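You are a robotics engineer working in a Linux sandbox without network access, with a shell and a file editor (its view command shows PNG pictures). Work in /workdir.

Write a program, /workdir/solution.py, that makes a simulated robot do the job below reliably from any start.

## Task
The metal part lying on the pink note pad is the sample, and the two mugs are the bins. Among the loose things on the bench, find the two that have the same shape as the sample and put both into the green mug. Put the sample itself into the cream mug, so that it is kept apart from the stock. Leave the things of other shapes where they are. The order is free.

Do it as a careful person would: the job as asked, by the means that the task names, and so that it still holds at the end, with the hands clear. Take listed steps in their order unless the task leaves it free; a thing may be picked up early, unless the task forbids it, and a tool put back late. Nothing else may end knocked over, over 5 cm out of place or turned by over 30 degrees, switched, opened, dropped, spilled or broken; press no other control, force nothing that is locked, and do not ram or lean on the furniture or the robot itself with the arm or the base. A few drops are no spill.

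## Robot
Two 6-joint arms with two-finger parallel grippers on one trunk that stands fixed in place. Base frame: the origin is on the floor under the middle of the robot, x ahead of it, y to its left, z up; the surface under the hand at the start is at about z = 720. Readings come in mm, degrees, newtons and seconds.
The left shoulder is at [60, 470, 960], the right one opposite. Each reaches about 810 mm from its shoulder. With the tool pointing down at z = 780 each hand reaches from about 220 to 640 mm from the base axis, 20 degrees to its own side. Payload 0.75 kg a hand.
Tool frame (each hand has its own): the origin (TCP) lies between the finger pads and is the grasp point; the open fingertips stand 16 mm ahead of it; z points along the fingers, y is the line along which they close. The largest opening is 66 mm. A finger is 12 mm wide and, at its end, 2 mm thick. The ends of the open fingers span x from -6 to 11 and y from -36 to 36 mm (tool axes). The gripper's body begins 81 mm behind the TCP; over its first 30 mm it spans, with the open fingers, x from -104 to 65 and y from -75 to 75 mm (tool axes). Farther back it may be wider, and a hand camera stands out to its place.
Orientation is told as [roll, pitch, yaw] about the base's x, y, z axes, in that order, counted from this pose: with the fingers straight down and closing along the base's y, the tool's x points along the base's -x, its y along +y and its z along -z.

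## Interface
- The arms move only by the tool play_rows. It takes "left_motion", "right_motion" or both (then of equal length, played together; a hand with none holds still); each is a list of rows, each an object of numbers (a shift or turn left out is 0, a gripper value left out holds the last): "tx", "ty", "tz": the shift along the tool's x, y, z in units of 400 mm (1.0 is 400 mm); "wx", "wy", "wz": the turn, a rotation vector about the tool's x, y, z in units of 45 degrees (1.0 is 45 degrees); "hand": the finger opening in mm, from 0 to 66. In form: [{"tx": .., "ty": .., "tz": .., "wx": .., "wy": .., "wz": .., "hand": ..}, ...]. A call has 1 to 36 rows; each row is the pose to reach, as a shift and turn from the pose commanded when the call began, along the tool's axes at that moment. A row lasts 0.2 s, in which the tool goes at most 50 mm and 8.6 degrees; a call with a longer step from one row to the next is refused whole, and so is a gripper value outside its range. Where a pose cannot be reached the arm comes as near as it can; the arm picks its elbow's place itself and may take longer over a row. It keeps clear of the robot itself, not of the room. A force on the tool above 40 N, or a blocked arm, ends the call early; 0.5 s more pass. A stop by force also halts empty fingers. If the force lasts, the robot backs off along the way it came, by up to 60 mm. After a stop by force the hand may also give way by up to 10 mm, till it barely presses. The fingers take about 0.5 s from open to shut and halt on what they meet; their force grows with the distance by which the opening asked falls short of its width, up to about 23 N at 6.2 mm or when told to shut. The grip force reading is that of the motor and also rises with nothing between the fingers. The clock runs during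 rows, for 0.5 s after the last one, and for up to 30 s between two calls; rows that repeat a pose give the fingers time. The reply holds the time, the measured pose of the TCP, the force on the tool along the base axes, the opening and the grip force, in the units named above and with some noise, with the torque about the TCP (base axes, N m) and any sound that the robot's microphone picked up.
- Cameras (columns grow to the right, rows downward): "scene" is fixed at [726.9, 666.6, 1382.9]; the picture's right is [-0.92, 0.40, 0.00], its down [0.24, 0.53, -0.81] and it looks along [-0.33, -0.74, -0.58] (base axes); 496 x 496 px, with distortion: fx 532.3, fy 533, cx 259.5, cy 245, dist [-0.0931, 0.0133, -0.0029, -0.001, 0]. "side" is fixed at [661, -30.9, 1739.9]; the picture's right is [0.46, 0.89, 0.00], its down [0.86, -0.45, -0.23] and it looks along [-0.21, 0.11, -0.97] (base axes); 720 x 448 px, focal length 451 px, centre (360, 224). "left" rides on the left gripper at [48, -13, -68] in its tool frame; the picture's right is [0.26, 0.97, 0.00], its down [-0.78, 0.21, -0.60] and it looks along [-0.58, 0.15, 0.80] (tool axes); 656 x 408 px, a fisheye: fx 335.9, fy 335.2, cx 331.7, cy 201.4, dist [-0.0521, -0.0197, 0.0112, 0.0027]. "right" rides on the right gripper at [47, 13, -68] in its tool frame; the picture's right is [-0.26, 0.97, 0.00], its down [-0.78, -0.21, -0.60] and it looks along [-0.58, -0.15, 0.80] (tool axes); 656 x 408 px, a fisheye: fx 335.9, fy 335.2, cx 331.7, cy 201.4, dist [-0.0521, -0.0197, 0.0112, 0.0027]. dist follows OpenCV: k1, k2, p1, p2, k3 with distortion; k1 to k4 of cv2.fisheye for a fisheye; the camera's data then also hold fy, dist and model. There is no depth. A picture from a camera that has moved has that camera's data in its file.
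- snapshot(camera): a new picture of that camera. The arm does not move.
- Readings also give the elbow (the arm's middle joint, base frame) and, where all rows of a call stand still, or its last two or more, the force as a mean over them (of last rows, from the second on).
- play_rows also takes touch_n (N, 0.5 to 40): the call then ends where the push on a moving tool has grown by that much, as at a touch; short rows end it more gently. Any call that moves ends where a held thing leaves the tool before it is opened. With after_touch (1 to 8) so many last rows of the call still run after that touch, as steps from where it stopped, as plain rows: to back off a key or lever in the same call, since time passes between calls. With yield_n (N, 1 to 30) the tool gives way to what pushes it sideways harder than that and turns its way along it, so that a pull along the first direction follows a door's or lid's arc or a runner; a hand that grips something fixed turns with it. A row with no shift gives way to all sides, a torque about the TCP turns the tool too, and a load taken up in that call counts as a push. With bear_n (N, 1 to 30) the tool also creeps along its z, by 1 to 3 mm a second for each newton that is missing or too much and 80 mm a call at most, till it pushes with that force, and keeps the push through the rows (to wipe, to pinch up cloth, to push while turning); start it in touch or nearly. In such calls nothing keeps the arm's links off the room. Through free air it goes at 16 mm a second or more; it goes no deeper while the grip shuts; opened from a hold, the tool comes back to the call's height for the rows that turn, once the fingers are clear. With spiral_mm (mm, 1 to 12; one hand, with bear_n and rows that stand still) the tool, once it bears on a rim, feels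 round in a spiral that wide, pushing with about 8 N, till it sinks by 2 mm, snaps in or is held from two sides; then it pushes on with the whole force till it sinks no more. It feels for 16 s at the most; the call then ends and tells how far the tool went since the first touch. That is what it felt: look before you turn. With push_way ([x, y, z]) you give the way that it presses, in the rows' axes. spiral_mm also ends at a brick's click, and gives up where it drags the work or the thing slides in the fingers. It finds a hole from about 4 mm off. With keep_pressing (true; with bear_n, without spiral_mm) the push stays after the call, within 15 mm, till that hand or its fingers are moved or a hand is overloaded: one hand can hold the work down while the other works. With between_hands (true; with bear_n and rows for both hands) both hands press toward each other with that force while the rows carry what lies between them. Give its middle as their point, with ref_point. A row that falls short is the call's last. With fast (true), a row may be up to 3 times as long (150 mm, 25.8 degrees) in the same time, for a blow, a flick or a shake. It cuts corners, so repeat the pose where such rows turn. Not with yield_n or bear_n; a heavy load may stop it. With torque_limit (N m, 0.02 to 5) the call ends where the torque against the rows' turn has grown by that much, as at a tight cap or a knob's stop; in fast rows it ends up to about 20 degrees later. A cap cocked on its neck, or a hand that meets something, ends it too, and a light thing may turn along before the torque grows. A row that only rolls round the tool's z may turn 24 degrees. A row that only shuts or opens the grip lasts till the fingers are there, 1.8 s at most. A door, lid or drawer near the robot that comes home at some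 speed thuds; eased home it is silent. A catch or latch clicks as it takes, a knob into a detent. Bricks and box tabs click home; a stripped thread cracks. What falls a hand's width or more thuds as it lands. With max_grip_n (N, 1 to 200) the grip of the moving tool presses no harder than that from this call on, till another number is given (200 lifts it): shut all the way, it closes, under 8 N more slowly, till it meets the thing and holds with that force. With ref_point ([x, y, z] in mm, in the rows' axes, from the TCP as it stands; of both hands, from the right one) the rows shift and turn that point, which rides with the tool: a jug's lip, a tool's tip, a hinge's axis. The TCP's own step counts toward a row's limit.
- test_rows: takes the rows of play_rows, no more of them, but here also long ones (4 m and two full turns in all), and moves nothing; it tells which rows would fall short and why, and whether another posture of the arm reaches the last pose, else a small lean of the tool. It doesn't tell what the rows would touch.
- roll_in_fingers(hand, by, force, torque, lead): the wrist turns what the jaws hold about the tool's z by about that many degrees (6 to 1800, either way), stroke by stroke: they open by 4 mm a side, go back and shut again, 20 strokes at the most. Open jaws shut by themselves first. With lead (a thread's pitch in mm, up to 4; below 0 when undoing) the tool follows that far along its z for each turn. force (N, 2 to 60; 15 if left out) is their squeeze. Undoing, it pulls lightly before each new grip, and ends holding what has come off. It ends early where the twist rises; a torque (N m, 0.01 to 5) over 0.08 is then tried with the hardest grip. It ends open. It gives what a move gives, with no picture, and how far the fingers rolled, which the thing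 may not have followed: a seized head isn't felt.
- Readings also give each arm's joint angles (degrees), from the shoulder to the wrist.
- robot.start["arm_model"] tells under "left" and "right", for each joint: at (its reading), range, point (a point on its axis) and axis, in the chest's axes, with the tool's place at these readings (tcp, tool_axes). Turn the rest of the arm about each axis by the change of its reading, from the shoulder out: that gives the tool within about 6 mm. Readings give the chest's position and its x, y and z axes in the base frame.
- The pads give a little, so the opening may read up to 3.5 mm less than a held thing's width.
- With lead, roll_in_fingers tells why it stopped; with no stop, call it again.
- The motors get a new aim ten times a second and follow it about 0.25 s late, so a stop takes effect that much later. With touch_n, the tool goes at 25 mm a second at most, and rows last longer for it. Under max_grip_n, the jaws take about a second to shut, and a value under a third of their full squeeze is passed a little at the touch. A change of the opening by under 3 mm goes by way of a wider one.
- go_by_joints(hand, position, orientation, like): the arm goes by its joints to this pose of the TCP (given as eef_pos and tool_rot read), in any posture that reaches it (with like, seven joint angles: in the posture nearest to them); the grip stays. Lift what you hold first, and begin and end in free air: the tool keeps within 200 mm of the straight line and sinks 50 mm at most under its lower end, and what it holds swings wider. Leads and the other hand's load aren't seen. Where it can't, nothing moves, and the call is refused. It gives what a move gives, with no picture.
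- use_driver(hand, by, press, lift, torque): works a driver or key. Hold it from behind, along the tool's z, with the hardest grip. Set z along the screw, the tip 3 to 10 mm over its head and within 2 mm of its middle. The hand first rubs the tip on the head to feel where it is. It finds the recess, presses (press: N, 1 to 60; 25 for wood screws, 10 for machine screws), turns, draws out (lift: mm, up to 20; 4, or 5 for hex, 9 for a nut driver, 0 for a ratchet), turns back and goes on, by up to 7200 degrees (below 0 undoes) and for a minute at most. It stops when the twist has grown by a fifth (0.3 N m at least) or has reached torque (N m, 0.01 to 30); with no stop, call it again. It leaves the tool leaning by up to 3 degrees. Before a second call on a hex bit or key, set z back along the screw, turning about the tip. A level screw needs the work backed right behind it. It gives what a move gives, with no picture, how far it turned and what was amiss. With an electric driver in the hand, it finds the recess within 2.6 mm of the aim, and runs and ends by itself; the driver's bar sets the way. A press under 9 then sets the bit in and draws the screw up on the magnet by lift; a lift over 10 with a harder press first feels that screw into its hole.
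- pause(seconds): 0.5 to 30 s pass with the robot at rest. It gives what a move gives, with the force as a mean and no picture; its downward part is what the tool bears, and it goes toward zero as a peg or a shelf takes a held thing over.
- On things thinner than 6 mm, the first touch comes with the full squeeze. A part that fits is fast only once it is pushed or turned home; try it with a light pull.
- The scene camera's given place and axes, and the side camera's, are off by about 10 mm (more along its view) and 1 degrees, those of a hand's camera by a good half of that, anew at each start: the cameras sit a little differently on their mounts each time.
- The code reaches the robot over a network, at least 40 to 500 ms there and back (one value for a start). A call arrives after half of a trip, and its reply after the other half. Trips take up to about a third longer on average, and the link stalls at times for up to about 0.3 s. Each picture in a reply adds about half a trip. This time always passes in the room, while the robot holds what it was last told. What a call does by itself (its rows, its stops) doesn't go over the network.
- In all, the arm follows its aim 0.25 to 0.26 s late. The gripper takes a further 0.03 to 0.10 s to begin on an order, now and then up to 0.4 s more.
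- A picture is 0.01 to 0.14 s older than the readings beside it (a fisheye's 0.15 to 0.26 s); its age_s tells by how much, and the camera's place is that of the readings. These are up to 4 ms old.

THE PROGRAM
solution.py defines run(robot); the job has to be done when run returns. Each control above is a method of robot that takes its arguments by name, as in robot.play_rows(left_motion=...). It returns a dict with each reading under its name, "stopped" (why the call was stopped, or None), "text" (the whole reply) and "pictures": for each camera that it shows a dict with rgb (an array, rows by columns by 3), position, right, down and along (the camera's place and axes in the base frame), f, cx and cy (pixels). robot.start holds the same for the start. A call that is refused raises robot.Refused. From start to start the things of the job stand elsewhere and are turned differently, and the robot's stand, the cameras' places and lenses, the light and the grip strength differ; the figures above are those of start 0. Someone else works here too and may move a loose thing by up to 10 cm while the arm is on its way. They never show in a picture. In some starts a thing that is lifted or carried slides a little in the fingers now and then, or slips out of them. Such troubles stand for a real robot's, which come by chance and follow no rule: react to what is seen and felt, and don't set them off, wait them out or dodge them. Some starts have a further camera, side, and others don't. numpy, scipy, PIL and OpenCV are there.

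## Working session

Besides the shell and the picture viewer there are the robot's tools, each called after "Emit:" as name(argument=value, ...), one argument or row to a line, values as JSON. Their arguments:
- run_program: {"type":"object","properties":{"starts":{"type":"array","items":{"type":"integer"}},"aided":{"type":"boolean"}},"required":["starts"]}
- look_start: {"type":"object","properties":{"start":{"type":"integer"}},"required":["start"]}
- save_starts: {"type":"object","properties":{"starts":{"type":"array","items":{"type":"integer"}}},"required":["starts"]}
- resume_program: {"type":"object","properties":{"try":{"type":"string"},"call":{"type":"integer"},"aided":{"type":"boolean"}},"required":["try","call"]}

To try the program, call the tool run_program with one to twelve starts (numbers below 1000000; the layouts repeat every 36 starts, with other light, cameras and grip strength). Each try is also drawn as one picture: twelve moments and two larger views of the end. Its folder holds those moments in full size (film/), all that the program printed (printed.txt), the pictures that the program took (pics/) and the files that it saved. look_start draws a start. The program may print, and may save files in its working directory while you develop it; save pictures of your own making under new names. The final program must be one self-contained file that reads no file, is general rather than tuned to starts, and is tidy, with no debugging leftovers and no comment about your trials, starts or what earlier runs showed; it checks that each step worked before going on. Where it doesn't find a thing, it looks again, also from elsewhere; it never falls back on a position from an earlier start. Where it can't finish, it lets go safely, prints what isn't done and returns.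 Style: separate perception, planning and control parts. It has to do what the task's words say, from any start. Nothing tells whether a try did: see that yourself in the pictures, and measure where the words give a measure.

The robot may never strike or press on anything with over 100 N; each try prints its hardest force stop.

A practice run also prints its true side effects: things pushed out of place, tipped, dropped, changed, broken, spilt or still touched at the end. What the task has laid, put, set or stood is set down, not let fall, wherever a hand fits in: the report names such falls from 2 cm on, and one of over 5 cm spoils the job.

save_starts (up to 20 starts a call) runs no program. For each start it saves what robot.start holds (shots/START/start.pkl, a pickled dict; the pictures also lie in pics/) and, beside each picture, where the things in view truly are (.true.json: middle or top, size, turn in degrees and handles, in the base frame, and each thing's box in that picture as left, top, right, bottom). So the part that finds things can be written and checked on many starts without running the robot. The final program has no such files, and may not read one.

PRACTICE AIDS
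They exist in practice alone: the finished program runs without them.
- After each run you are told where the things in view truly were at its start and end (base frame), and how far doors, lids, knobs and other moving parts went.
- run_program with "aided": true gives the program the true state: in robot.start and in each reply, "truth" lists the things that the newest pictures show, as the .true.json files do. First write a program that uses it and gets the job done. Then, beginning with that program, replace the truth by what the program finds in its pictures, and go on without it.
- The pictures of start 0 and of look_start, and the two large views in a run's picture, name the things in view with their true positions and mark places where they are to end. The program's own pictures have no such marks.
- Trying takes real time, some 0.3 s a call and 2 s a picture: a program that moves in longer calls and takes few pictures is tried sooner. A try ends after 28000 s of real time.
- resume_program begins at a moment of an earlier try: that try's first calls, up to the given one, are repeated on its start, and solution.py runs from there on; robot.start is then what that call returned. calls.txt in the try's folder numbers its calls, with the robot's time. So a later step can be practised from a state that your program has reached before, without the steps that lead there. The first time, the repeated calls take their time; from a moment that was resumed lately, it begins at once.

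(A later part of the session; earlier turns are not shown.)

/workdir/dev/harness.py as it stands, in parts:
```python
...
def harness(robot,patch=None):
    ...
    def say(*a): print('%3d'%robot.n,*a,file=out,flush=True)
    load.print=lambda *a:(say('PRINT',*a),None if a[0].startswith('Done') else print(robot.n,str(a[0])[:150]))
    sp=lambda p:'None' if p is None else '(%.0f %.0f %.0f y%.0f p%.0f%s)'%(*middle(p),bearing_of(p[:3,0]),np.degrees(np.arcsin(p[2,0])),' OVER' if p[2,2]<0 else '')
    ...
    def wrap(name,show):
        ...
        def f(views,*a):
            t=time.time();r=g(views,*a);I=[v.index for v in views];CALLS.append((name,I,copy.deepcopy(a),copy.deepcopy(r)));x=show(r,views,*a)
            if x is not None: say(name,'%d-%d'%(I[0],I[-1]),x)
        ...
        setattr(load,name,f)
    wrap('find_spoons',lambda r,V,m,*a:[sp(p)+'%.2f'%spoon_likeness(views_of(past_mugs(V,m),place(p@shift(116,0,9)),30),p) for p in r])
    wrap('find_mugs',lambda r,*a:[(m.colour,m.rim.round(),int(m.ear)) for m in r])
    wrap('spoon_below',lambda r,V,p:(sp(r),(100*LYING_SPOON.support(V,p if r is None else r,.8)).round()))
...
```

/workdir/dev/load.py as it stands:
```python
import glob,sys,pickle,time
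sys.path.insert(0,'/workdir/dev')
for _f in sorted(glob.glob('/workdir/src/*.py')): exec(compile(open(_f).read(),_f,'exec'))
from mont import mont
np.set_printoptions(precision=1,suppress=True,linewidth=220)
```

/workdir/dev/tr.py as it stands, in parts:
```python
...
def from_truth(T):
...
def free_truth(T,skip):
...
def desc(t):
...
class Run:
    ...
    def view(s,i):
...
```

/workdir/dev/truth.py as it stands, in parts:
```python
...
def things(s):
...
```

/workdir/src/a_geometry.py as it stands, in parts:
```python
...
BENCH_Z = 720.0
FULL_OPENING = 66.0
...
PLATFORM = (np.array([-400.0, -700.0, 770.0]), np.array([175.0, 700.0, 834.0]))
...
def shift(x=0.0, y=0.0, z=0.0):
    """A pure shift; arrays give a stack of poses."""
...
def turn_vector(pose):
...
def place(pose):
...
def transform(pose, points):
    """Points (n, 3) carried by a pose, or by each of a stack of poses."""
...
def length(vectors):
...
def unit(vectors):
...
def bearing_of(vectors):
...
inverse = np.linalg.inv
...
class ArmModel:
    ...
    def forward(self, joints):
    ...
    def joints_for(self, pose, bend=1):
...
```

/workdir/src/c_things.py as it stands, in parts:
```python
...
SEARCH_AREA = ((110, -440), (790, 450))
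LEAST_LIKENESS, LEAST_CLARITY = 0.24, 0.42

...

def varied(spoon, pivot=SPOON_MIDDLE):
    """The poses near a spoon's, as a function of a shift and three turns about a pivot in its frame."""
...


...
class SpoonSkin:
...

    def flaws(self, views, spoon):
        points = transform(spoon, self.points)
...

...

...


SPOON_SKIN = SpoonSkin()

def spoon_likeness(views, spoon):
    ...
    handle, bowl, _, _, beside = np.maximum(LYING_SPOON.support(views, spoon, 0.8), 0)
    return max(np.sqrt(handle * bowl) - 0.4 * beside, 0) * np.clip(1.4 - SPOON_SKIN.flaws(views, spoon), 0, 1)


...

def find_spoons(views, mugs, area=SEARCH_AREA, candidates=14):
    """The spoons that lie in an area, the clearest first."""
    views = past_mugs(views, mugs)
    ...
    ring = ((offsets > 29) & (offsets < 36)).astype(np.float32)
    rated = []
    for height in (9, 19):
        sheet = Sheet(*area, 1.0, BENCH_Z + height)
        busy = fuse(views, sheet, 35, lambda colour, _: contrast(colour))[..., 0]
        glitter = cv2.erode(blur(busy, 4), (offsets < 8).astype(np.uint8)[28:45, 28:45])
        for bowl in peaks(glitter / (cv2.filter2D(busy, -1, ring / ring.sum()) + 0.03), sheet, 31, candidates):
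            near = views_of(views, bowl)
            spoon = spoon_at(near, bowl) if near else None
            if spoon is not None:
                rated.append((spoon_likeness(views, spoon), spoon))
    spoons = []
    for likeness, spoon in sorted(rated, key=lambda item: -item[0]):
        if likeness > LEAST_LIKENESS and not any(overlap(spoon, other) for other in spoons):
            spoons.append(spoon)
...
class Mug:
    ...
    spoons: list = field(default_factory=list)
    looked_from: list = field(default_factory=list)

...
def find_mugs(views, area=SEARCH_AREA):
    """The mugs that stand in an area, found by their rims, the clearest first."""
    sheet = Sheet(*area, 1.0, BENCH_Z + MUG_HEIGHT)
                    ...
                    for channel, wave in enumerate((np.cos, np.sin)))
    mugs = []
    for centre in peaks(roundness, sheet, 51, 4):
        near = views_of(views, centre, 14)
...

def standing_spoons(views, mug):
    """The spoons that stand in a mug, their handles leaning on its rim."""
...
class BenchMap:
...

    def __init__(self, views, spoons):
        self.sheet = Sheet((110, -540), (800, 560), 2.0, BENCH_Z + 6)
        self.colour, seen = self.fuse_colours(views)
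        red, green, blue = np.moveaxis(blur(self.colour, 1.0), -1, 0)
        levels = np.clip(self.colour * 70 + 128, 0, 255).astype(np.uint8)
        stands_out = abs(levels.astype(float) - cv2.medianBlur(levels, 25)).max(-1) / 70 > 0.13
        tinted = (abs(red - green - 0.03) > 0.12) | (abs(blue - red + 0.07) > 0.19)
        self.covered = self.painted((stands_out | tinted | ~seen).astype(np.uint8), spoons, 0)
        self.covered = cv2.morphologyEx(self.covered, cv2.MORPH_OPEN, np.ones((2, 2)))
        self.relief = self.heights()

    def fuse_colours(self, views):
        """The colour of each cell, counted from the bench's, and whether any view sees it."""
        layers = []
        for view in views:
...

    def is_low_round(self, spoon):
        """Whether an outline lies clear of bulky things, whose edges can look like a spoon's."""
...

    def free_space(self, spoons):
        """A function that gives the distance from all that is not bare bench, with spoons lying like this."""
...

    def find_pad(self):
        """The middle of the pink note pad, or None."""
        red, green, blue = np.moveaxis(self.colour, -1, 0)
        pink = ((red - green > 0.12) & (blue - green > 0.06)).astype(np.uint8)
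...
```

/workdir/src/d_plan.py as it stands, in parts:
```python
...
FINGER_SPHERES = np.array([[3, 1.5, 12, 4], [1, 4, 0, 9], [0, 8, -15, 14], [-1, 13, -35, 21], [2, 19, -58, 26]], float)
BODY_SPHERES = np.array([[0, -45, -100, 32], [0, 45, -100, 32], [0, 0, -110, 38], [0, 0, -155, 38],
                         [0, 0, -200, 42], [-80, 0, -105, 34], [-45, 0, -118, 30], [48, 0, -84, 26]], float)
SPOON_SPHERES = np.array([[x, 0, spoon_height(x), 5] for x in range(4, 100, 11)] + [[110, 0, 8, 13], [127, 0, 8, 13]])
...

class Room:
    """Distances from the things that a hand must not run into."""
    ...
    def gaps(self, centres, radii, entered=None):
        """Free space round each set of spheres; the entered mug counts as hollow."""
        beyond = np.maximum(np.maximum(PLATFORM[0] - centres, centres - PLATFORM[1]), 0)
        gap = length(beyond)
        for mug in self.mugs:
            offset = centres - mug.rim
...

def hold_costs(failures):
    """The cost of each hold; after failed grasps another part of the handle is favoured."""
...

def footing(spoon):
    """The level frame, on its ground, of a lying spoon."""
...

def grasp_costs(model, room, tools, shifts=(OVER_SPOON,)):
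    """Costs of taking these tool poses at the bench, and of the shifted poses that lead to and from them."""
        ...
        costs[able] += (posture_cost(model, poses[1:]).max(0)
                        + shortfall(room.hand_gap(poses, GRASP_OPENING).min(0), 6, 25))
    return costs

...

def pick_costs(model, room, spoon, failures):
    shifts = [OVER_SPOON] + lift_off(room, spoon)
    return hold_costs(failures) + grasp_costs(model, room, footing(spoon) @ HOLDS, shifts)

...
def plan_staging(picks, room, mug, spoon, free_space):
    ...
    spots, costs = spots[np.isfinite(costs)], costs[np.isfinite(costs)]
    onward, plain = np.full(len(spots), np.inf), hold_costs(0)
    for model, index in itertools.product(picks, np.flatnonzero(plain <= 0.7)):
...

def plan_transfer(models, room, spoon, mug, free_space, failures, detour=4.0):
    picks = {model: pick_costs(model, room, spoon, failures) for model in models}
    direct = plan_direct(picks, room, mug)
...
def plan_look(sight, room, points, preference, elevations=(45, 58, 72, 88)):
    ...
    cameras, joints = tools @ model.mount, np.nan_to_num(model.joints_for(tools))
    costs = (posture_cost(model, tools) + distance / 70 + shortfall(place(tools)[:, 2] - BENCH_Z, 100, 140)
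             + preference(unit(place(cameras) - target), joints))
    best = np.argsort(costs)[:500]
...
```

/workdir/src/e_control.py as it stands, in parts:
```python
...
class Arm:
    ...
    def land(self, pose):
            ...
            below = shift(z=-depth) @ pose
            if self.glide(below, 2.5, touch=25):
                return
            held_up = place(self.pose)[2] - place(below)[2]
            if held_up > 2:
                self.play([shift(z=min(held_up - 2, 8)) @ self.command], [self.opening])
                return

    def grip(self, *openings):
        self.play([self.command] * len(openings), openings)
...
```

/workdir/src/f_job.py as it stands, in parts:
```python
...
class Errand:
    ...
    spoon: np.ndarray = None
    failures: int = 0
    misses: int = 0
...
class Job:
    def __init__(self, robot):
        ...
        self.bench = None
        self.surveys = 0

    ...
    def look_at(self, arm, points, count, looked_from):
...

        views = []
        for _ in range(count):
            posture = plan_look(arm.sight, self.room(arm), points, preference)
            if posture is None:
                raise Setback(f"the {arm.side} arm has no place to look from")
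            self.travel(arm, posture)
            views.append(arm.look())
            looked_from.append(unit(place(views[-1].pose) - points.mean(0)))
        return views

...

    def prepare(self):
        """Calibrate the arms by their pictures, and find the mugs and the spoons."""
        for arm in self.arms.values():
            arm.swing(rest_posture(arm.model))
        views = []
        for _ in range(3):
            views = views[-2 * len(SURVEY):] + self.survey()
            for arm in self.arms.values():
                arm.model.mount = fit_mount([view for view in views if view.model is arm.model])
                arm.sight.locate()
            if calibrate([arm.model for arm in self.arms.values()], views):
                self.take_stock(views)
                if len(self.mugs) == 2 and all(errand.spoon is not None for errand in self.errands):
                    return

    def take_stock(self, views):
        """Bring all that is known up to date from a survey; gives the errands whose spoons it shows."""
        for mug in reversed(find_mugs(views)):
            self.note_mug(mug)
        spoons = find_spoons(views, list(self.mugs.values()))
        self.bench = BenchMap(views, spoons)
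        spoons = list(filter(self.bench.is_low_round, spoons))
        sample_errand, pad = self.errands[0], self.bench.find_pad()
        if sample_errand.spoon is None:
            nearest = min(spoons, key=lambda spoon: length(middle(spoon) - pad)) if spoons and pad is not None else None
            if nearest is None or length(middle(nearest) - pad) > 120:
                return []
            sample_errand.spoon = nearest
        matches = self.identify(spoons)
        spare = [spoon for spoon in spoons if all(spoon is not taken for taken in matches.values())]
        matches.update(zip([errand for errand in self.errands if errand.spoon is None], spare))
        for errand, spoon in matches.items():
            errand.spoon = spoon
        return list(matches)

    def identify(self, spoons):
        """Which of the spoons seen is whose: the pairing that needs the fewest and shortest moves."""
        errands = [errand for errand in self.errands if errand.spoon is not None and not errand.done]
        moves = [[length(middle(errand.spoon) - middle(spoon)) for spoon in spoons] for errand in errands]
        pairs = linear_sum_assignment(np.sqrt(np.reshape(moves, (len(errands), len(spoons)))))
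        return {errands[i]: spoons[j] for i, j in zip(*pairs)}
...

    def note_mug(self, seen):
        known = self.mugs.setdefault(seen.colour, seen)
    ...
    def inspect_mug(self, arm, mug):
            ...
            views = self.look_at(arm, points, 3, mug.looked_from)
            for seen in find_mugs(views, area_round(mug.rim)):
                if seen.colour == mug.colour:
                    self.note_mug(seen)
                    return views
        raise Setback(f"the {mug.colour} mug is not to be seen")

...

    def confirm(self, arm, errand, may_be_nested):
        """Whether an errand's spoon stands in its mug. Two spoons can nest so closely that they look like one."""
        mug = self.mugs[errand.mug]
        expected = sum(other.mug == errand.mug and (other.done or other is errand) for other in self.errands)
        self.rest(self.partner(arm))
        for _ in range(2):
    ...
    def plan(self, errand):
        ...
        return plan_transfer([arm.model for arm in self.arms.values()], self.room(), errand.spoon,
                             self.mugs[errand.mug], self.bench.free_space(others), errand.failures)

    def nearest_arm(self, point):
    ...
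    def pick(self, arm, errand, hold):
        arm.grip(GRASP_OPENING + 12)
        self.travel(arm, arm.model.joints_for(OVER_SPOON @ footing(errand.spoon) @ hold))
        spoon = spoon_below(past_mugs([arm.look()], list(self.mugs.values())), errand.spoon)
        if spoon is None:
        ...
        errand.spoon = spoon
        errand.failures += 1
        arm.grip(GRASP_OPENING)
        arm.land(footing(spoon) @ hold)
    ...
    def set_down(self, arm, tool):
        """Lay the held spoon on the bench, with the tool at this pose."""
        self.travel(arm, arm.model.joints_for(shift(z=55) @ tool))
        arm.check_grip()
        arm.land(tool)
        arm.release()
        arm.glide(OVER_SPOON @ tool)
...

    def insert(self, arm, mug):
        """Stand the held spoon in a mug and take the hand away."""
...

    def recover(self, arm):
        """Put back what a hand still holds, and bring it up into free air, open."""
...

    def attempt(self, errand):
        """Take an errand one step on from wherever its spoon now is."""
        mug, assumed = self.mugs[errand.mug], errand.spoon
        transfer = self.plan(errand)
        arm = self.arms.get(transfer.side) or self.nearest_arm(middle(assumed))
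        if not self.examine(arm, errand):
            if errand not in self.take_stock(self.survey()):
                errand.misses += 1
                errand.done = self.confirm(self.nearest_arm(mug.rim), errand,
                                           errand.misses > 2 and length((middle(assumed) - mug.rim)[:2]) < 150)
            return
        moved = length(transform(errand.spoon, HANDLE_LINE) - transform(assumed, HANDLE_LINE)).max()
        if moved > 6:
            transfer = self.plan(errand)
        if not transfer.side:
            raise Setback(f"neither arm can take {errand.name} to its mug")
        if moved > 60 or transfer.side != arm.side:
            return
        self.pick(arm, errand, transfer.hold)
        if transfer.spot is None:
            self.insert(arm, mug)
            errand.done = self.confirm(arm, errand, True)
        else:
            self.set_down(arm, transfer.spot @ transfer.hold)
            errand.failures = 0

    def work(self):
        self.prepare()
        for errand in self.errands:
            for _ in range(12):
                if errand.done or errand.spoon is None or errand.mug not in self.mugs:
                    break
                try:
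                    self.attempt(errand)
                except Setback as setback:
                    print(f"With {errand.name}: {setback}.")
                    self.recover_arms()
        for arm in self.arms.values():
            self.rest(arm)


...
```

```bash
cd /workdir && cat > dev/ed.py <<'E'
def sub(f,a,b):
    f='/workdir/src/'+f;s=open(f).read();assert s.count(a)==1,(f,a,s.count(a));open(f,'w').write(s.replace(a,b))
def span(f,a,b,new):
    f='/workdir/src/'+f;s=open(f).read();i=s.index(a);j=s.index(b,i) if b else len(s);open(f,'w').write(s[:i]+new+s[j:])
A,B,C,D,E,F='a_geometry.py b_calib.py c_things.py d_plan.py e_control.py f_job.py'.split()
E
cd dev; python3 - <<'EOF'
from ed import *
span(C,'    def flaws(self, views, spoon):','SPOON_SKIN = ','''    def patches(self, views, spoon):
        """The colours on and round a spoon in each view, and where they are seen."""
        points = transform(spoon, self.points)
        pixels = [view.project(points) for view in views]
        return (np.array([blur(sample(view.colour, at) - view.cast, 0.7) for view, at in zip(views, pixels)]),
                np.array([view.sees(points, at) for view, at in zip(views, pixels)]))

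    def flaws(self, views, spoon):
        colour, seen = self.patches(views, spoon)
        busy = np.array([contrast(patch) for patch in colour])

        def mean(values, part):
            return (values * (seen & part)).sum() / max((seen & part).sum(), 30)

        glitter = min(mean(busy, quarter) for quarter in self.quarters)
        dull = mean(busy, self.ground & self.bowl) / (glitter + 1e-6)
        tinted = mean(length(colour - colour.mean(-1, keepdims=True)) > 0.25, self.body)
        lopsided = mean(abs(colour - colour[:, ::-1]).mean(-1), self.ground & seen[:, ::-1])
        return dull + lopsided + 2 * tinted if glitter > 0 else np.inf

    def sparkle(self, views, spoon):
        """The contrast within the bowl in its weakest direction: reflections run every way, edges only one."""
        bowl, weakest = self.body & self.bowl, []
        for colour, seen in zip(*self.patches(views, spoon)):
            if seen[bowl].mean() > 0.6:
                slopes = gradient(blur(colour.mean(-1), 0.7))[bowl & seen]
                weakest.append(np.linalg.svd(slopes, compute_uv=False)[-1] / np.sqrt(len(slopes)))
        return np.mean(weakest) if weakest else 0.0


''')
sub(C,'''    return max(np.sqrt(handle * bowl) - 0.4 * beside, 0) * np.clip(1.4 - SPOON_SKIN.flaws(views, spoon), 0, 1)
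''','''    return np.clip([np.sqrt(handle * bowl) - 0.4 * beside, 1.4 - SPOON_SKIN.flaws(views, spoon),
                    SPOON_SKIN.sparkle(views, spoon) / 0.07], 0, 1).prod()
''')
sub(C,'''def find_spoons(views, mugs, area=SEARCH_AREA, candidates=14):
    """The spoons that lie in an area, the clearest first."""''','''def find_spoons(views, mugs, bench, area=SEARCH_AREA, candidates=14):
    """The spoons that lie in an area, the clearest first. Where the bench's map shows other things, it takes more."""''')
sub(C,'''                rated.append((spoon_likeness(views, spoon), spoon))
''','''                doubt = 0.6 * bench.clutter_under(spoon) if bench else 0.1
                rated.append((spoon_likeness(views, spoon) * (1 - doubt), spoon))
''')
sub(C,'LEAST_LIKENESS, LEAST_CLARITY = 0.24, 0.42','LEAST_LIKENESS, LEAST_CLARITY = 0.19, 0.42')
span(C,'    def __init__(self, views, spoons):','    def fuse_colours','''    def __init__(self, views, spoons):
        self.sheet = Sheet((110, -540), (800, 560), 2.0, BENCH_Z + 6)
        colour, seen = self.fuse_colours(views)
        red, green, blue = np.moveaxis(blur(colour, 1.0), -1, 0)
        levels = np.clip(colour * 70 + 128, 0, 255).astype(np.uint8)
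        stands_out = abs(levels.astype(float) - cv2.medianBlur(levels, 25)).max(-1) / 70 > 0.13
        tinted = (abs(red - green - 0.03) > 0.12) | (abs(blue - red + 0.07) > 0.19)
        self.covered = self.painted((stands_out | tinted | ~seen).astype(np.uint8), spoons, 0)
        self.covered = cv2.morphologyEx(self.covered, cv2.MORPH_OPEN, np.ones((2, 2)))
        self.clutter = cv2.dilate(self.covered * seen, np.ones((5, 5)))
        self.relief = self.heights()
        self.pad = self.find_pad(colour)

''')
span(C,'    def is_low_round','    def free_space','''    def clutter_under(self, spoon):
        """The share of an outline that lies off the map, or on things other than the pad."""
        points = transform(spoon, np.vstack(handle_curves(4, 88, 15) + [bowl_curve()]))
        on_pad = length(points - self.pad) < 60 if self.pad is not None else False
        return 1 - np.mean((sample(1 - self.clutter, self.sheet.cells(points)) > 0) | on_pad)

''')
sub(C,'''    def find_pad(self):
        """The middle of the pink note pad, or None."""
        red, green, blue = np.moveaxis(self.colour, -1, 0)''','''    def find_pad(self, colour):
        """The middle of the pink note pad, or None."""
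        red, green, blue = np.moveaxis(colour, -1, 0)''')
sub(C,'''def varied(spoon''','''def displacement(first, second):
    """How far a spoon's parts lie, on average, from where they are at another pose."""
    axis = np.linspace([0, 0, 7], [SPOON_LENGTH, 0, 7], 5)
    return length(transform(first, axis) - transform(second, axis)).mean()


def varied(spoon''')
span(C,'    mugs = []\n    for centre in peaks(roundness','def standing_spoons','''    rated = []
    for centre in peaks(roundness, sheet, 51, 4):
        near = views_of(views, centre, 14)
        rim, clarity = refine_rim(near, centre) if near else (centre, 0)
        colours = [colour for colour in (wall_colour(view, rim) for view in near) if colour is not None]
        if clarity > LEAST_CLARITY and colours and len(near) > 1:
            mug = Mug(rim, 0.0, "green" if np.median(np.array(colours) @ [-1, 1, 0]) > 0.2 else "cream")
            mug.ear = ear_bearing(near, mug)
            rated.append((clarity, mug))
    return {mug.colour: mug for _, mug in sorted(rated, key=lambda item: item[0])}


''')
sub(C,'"""The mugs that stand in an area, found by their rims, the clearest first."""','"""The mugs that stand in an area, found by their rims: the clearest one of each colour."""')

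span(D,'def hold_costs(failures):','def footing','''def hold_costs(failed=()):
    """The cost of each hold; those like the ones that have failed cost more."""
    along = place(HOLDS @ FINGERTIP)[:, 0]
    costs = SLANT_COSTS + abs(along - 47) / 6
    for hold in failed:
        unlike = abs(along - place(hold @ FINGERTIP)[0]) / 12 + length(turn_vector(inverse(hold) @ HOLDS)) / 25
        costs = costs + 3 * np.exp(-unlike)
    return costs


''')
sub(D,'''def pick_costs(model, room, spoon, failures):''','''def pick_costs(model, room, spoon, failed):''')
sub(D,'return hold_costs(failures) + grasp','return hold_costs(failed) + grasp')
sub(D,'hold_costs(0)','hold_costs()')
sub(D,'''free_space, failures, detour=4.0):
    picks = {model: pick_costs(model, room, spoon, failures)''','''free_space, failed, detour=4.0):
    picks = {model: pick_costs(model, room, spoon, failed)''')
sub(D,'''        beyond = np.maximum(np.maximum(PLATFORM[0] - centres, centres - PLATFORM[1]), 0)
        gap = length(beyond)
''','''        gap = platform_distance(centres)
''')
sub(D,'''class Room:''','''def platform_distance(points):
    return length(np.maximum(np.maximum(PLATFORM[0] - points, points - PLATFORM[1]), 0))


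class Room:''')
sub(D,'''                        + shortfall(room.hand_gap(poses, GRASP_OPENING).min(0), 6, 25))
''','''                        + shortfall(room.hand_gap(poses, GRASP_OPENING).min(0), 5, 25)
                        + shortfall(guarded_gap(model, shift(z=-5) @ tools[able]), 8, 12))
''')
sub(D,'''def grasp_costs(''','''def guarded_gap(model, tools):
    """The hand's distance from the platform by the robot's own readings, which its guard goes by."""
    spheres = hand_spheres(GRASP_OPENING)
    centres = transform(model.forward(model.joints_for(tools)), spheres[:, :3])
    return (platform_distance(centres) - spheres[:, 3]).min(-1)


def grasp_costs(''')
sub(D,'''BODY_SPHERES = np.array([[0, -45, -100, 32], [0, 45, -100, 32], [0, 0, -110, 38], [0, 0, -155, 38],
                         [0, 0, -200, 42], [-80, 0, -105, 34], [-45, 0, -118, 30], [48, 0, -84, 26]], float)''','''BODY_SPHERES = np.array([[-1, -53, -93, 27], [-1, 53, -93, 27], [0, 0, -110, 38], [0, 0, -155, 38],
                         [0, 0, -200, 42], [-83, 0, -112, 32], [-45, 0, -118, 30], [48, 0, -84, 23]], float)''')
sub(D,'''    costs = (posture_cost(model, tools) + distance / 70 + shortfall(place(tools)[:, 2] - BENCH_Z, 100, 140)
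             + preference(''','''    costs = (posture_cost(model, tools) + shortfall(joints[:, 2] - model.crook, 20, 55) + distance / 70
             + shortfall(place(tools)[:, 2] - BENCH_Z, 100, 140) + preference(''')

sub(E,'''            if self.glide(below, 2.5, touch=25):
                return
            held_up = place(self.pose)[2] - place(below)[2]
            if held_up > 2:
                self.play([shift(z=min(held_up - 2, 8)) @ self.command], [self.opening])
                return
''','''            self.glide(below, 2.5)
            held_up = place(self.pose)[2] - place(below)[2]
            if held_up > 2:
                self.play([shift(z=min(held_up - 2, 10)) @ self.command], [self.opening])
                return
''')

span(F,'    failures: int = 0','    looked_from','''    let_go_in_mug: bool = False
    done: bool = False
    vain_searches: int = 0
    tried_holds: list = field(default_factory=list)
''')
sub(F,'''            self.travel(arm, posture)
            views.append(arm.look())
            looked_from.append(unit(place(views[-1].pose) - points.mean(0)))
''','''            looked_from.append(unit(place(arm.model.true_camera(posture)) - points.mean(0)))
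            self.travel(arm, posture)
            views.append(arm.look())
''')
span(F,'    def prepare(self):','    def note_mug','''    def prepare(self):
        """Calibrate the arms by their pictures, map the bench, and find the mugs and the three spoons."""
        views = self.survey()
        for arm in self.arms.values():
            arm.model.mount = fit_mount([view for view in views if view.model is arm.model])
            arm.sight.locate()
        if not calibrate([arm.model for arm in self.arms.values()], views):
            raise Setback("the pictures of the bench do not agree")
        self.mugs = find_mugs(views)
        spoons = find_spoons(views, self.mugs.values(), None)
        self.bench = BenchMap(past_mugs(views, self.mugs.values()), spoons)
        if len(self.mugs) < 2 or self.bench.pad is None:
            raise Setback("a mug or the note pad is not to be seen")
        from_pad = [length(middle(spoon) - self.bench.pad) for spoon in spoons]
        if min(from_pad, default=np.inf) > 120:
            raise Setback("the sample is not to be seen")
        spoons.insert(0, spoons.pop(np.argmin(from_pad)))
        for errand, spoon in zip(self.errands, spoons + [None, None]):
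            errand.spoon = spoon
        if len(spoons) != len(self.errands):
            raise Setback(f"{len(spoons) - 1} things look like the sample")

    def identify(self, spoons):
        """Which of the spoons seen is whose: the pairing that needs the fewest and shortest moves."""
        errands = [errand for errand in self.errands if not errand.done]
        moves = [[300 if errand.spoon is None else displacement(errand.spoon, spoon) for spoon in spoons]
                 for errand in errands]
        pairs = linear_sum_assignment(np.sqrt(np.reshape(moves, (len(errands), len(spoons)))))
        return {errands[i]: spoons[j] for i, j in zip(*pairs)}

    def spoons_round(self, point, views):
        """The spoons that lie near a point, each under its errand."""
        return self.identify(find_spoons(views, self.mugs.values(), self.bench, area_round(point), 8))

    def search(self, errand):
        """Look for an errand's spoon on the whole bench, and then in its mug."""
        views = self.survey()
        for seen in find_mugs(views).values():
            self.note_mug(seen)
        matches = self.identify(find_spoons(views, self.mugs.values(), self.bench))
        for owner, spoon in matches.items():
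            owner.spoon = spoon
        if errand not in matches and errand.spoon is not None:
            errand.vain_searches += 1
            lost_at_mug = length((middle(errand.spoon) - self.mugs[errand.mug].rim)[:2]) < 150
            errand.done = self.confirm(errand, lost_at_mug and errand.vain_searches > 2)

''')
sub(F,'''            for seen in find_mugs(views, area_round(mug.rim)):
                if seen.colour == mug.colour:
                    self.note_mug(seen)
                    return views
''','''            seen = find_mugs(views, area_round(mug.rim)).get(mug.colour)
            if seen:
                self.note_mug(seen)
                return views
''')
sub(F,'def confirm(self, arm, errand, may_be_nested):','def confirm(self, errand, may_be_nested):')
sub(F,'''        mug = self.mugs[errand.mug]
        expected =''','''        mug = self.mugs[errand.mug]
        arm = self.nearest_arm(mug.rim)
        expected =''')
sub(F,'errand.failures)\n','errand.tried_holds)\n')
sub(F,'''        arm.grip(GRASP_OPENING + 12)
        self.travel(''','''        errand.tried_holds.append(hold)
        arm.grip(GRASP_OPENING + 12)
        self.travel(''')
sub(F,'''        errand.failures += 1
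''','')
sub(F,'past_mugs([arm.look()], list(self.mugs.values()))','past_mugs([arm.look()], self.mugs.values())')
sub(F,'''        self.travel(arm, arm.model.joints_for(shift(z=55) @ tool))
        arm.check_grip()
        arm.land(tool)''','''        self.travel(arm, arm.model.joints_for(shift(z=55) @ tool))
        if not arm.holds_something:
            raise Setback(f"the spoon has left the {arm.side} hand")
        arm.land(tool)''')
span(F,'    def attempt(self, errand):',None,'''    def attempt(self, errand):
        """Take an errand one step on from wherever its spoon now is."""
        if errand.let_go_in_mug:
            errand.done = errand.let_go_in_mug = self.confirm(errand, True)
            return
        assumed = errand.spoon
        transfer = Transfer() if assumed is None else self.plan(errand)
        if assumed is None or not self.examine(self.arms.get(transfer.side) or self.nearest_arm(middle(assumed)), errand):
            self.search(errand)
            return
        moved, side = displacement(assumed, errand.spoon), transfer.side
        if moved > 5:
            transfer = self.plan(errand)
        if not transfer.side:
            raise Setback(f"neither arm can take {errand.name} to its mug")
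        if moved < 60 and transfer.side == side:
            self.carry_out(errand, transfer)

    def carry_out(self, errand, transfer):
        arm = self.arms[transfer.side]
        self.pick(arm, errand, transfer.hold)
        if transfer.spot is None:
            self.insert(arm, errand)
        else:
            self.set_down(arm, transfer.spot @ transfer.hold)
            errand.tried_holds.clear()

    def survives(self, step, *arguments):
        """Run a step; after a setback, say so and bring the arms to a safe state."""
        try:
            step(*arguments)
            return True
        except Setback as setback:
            print(f"Setback: {setback}.")
            self.recover_arms()
            return False

    def work(self):
        for _ in range(4):
            if self.survives(self.prepare):
                break
        for errand in self.errands if len(self.mugs) == 2 and self.errands[0].spoon is not None else ():
            for _ in range(16):
                if not errand.done:
                    self.survives(self.attempt, errand)
        for arm in self.arms.values():
            self.survives(self.rest, arm)


def run(robot):
    job = Job(robot)
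    job.work()
    for errand in job.errands:
        print(f"{'Done' if errand.done else 'NOT done'}: {errand.name} into the {errand.mug} mug.")
''')
span(F,'    def insert(self, arm, mug):','    def recover(self','''    def insert(self, arm, errand):
        """Stand the held spoon in its mug and take the hand away."""
        mug, watcher = self.mugs[errand.mug], self.partner(arm)
        for _ in range(3):
            tool = self.line_up(arm, mug).tool
            arm.glide(shift(z=60) @ tool, 8)
            if not mug_has_moved([watcher.look()], mug) and arm.lower(tool):
                break
            arm.glide(OVER_MUG @ tool)
        else:
            raise Setback(f"the spoon does not go down into the {mug.colour} mug")
        arm.release()
        errand.let_go_in_mug = True
        arm.glide(OVER_MUG @ tool, 12)
        arm.grip(FULL_OPENING)

''')
sub(E,'''    def grip(self, *openings):''','''    def lower(self, pose):
        """Go gently down to a pose; tells whether the hand got there. Friction can feel like a touch once."""
        if self.glide(pose, 4, touch=25):
            self.glide(pose, 4, touch=15)
        return place(self.pose)[2] < place(pose)[2] + 15

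    def grip(self, *openings):''')
sub(F,'''        views = []
        for arm in self.arms.values():
            self.rest(self.partner(arm))
            for posture in survey_postures(arm.model, self.surveys):
                self.travel(arm, posture)
                views.append(arm.look())
        self.surveys += 1
        return views''','''        views, repeat = [], next(self.surveys)
        for arm in self.arms.values():
            self.rest(self.partner(arm))
            for posture in survey_postures(arm.model, repeat):
                self.travel(arm, posture)
                views.append(arm.look())
        return views''')
sub(F,'self.surveys = 0','self.surveys = itertools.count()')
EOF
python3 - <<'E'
s=open('/workdir/dev/harness.py').read()
s=s.replace("copy.deepcopy(a)","copy.deepcopy([list(x) if type(x).__name__=='dict_values' else None if isinstance(x,BenchMap) else x for x in a])")
s=s.replace("spoon_likeness(views_of(past_mugs(V,m),place(p@shift(116,0,9)),30),p)","spoon_likeness(past_mugs(V,m),p)").replace("for m in r])","for m in r.values()])")
s=s.replace("print(robot.n,str(a[0])[:150])","print(robot.n,str(a[0]).replace('Setback: ','').split('; the comm')[0][:130])")
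open('/workdir/dev/harness.py','w').write(s)
E
cat t_plan.py truth.py
```

```text
from tr import *
from truth import things
st=pickle.load(open('/workdir/shots/0/start.pkl','rb'));M=[ArmModel(st,s) for s in SIDES]
for s in range(36):
    T=things(s);mugs,sp=from_truth(T);t0=time.time()
    print(s,*[desc(plan_transfer(M,Room(type('B',(),dict(height_at=lambda p:740.)),mugs),p,mugs[k==2],free_truth(T,p),0))+' |' for k,p in enumerate(sp)],'%.1fs'%(time.time()-t0))
import json,glob,sys,pickle
def things(s):
    out=[]
    for f in sorted(glob.glob(f'/workdir/shots/{s}/pics/*.true.json')):
        for t in json.load(open(f))['things']:
            if not any(o['name']==t['name'] and o.get('centre')==t.get('centre') for o in out): out.append(t)
    return out
if __name__=='__main__':
    for s in sys.argv[1:]:
        d=pickle.load(open(f'/workdir/shots/{s}/start.pkl','rb'))
        print('---',s,d['left_eef_pos'],d['right_eef_pos'],d['chest position'],list(d['pictures']))
        for t in sorted(things(s),key=lambda t:t['name']):
            print('  ',t['name'],t.get('centre'),t.get('size'),t.get('yaw'),t.get('tilt'),t.get('foot_top_z'),t.get('handles',''))
```

```bash
cd /workdir/dev; cat > t_plan.py <<'E'
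from tr import *
from truth import things
RS=[Run(r).M for r in '9_0 10_1 10_2 10_6 10_4 10_9 10_34'.split()]
for s in range(36):
    T=things(s);mugs,sp=from_truth(T)
    for k,p in enumerate(sp):
        f=lambda M:plan_transfer(M.values(),Room(type('B',(),dict(height_at=lambda p:740.)),mugs),p,mugs[k==2],free_truth(T,p),[])
        t=f(RS[0])
        if t.cost>9.5: print(s,k,middle(p).round(),bearing_of(p[:3,0]).round(),desc(t),*['%.0f'%f(M).cost for M in RS[1:]])
E
cat > t_redo.py <<'E'
from tr import *
import load
load.LEAST_LIKENESS=.12
for r in sys.argv[1:]:
    R=Run(r);B=None;ns=0;T_=[];F_=[];miss=0
    for k,(name,I,a,res) in enumerate(R.calls):
        if name!='find_spoons': continue
        ns+=len(I)>10
        if ns>2: break
        V=R.views(I);T=[t for i in I for t in R.L[i]['truth'] if t['name']=='teaspoon' and t['centre'][2]<750];W=past_mugs(V,a[0]);rest=[x for x in a[1:] if x is not None]
        S=find_spoons(V,a[0],B,*rest);good=[]
        for p in S:
            ok=any(length((middle(p)-t['centre'])[:2])<28 and abs((bearing_of(p[:3,0])-t['yaw']+180)%360-180)<15 for t in T)
            l=spoon_likeness(W,p)*(1-(.6*B.clutter_under(p) if B else .1))
            if ok: T_.append(l);good.append(p)
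            else: F_.append('%.2f@%d,%d/%d'%(l,*middle(p)[:2],I[0]))
        if B is None: B=BenchMap(W,good);cv2.imwrite(f'/tmp/map_{r}.png',np.dstack([B.covered*120,B.clutter*120,(B.relief-740)*1.9]).astype(np.uint8))
    print(r,'true',len(T_),['%.2f'%x for x in sorted(T_)[:4]],'false',sorted(F_)[::-1][:5])
E
export OMP_NUM_THREADS=1; (python3 t_plan.py > /tmp/p.txt & python3 t_redo.py 9_0 10_1 10_2 10_6 10_4 10_9 10_34; wait; cat /tmp/p.txt); python3 mont.py /tmp/a.png 7 .55 /tmp/map_*.png
```

```text
9_0 true 13 ['0.26', '0.27', '0.31', '0.36'] false ['0.13@754,286/64', '0.13@321,-35/18']
10_1 true 11 ['0.37', '0.37', '0.41', '0.41'] false ['0.53@293,5/32']
10_2 true 8 ['0.37', '0.39', '0.41', '0.45'] false ['0.13@652,280/0']
10_6 true 7 ['0.36', '0.36', '0.41', '0.50'] false []
10_4 true 13 ['0.32', '0.32', '0.39', '0.41'] false []
10_9 true 16 ['0.30', '0.38', '0.39', '0.40'] false ['0.12@700,78/27']
10_34 true 10 ['0.31', '0.31', '0.31', '0.33'] false ['0.13@646,231/0', '0.13@250,116/27']
2 1 [218.  79. 727.] 6.0 12.7 l d47 z0.0 t-30 r-0  via 380 80 80 14 14 14 13 14 14
9 1 [227.  57. 727.] 53.0 13.6 l d65 z1.1 t-25 r6  via 300 -20 -160 14 14 14 13 14 14
18 0 [235. 186. 727.] 47.0 10.5 l d55 z1.1 t-20 r6  via 360 140 -19 11 11 11 10 11 11
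18 1 [232. -46. 727.] -52.0 12.2 r d55 z1.1 t-25 r-6  via 380 20 -100 12 12 12 12 12 12
19 0 [226. 240. 727.] 10.0 11.3 l d47 z0.0 t-30 r-0  via 280 240 -140 12 13 13 11 13 12
21 0 [232. 235. 727.] 19.0 10.2 l d47 z0.0 t-30 r-0  via 280 240 -160 10 12 12 10 12 10
22 0 [235. 167. 727.] 8.0 10.0 l d47 z0.0 t-30 r-0  via 300 180 -160 10 11 11 10 11 10
24 1 [247.   2. 727.] -76.0 15.1 l d55 z2.3 t5 r-12  11 12 12 15 10 10
27 1 [238.  47. 727.] -55.0 10.4 r d55 z1.1 t-20 r-6  via 300 40 180 10 10 10 10 10 10
32 0 [448. 172. 727.] 89.0 9.7 l d47 z1.1 t-5 r-6  10 10 10 10 10 10
34 1 [203.  31. 727.] 0.0 15.6 l d55 z0.0 t-30 r-0  via 420 140 180 18 20 20 16 20 16
```

View /tmp/a.png

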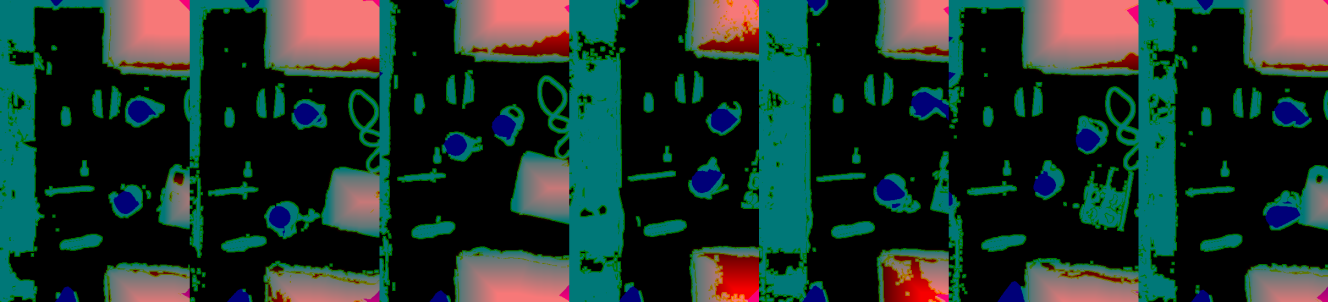

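```bash
cd /workdir/dev; python3 - <<'EOF'
from ed import *
sub(C,"self.clutter = cv2.dilate(self.covered * seen, np.ones((5, 5)))","self.clutter = cv2.dilate(self.covered * ndimage.binary_erosion(seen, iterations=12, border_value=1),\n                                  np.ones((5, 5)))")
EOF
cat > summ.py <<'E'
import sys,glob,re
for d in sorted(sum([glob.glob(f'/workdir/runs/{int(a):03d}_*') for a in sys.argv[1:]],[]),key=lambda d:(d[:17],int(d.split('start')[1]))):
    J=open(d+'/job.txt').read();print(d[14:],J.splitlines()[-1].split()[0],'surveys',len(re.findall(r'find_mugs (\d+)-(\d+)',J))-sum(int(b)-int(a)<10 for a,b in re.findall(r'find_mugs (\d+)-(\d+)',J)),'empty',len(re.findall(r'find_spoons \d+-\d+ \[\]\n.*(?:find_spoons|find_mugs)',J)),'mugmoved',len(re.findall(r"mug_has_moved.*True",J)),'stand',[l.count('(') for l in J.splitlines() if 'standing_sp' in l],'done',J.count('PRINT Done'))
E
```

```text
(no output)
```

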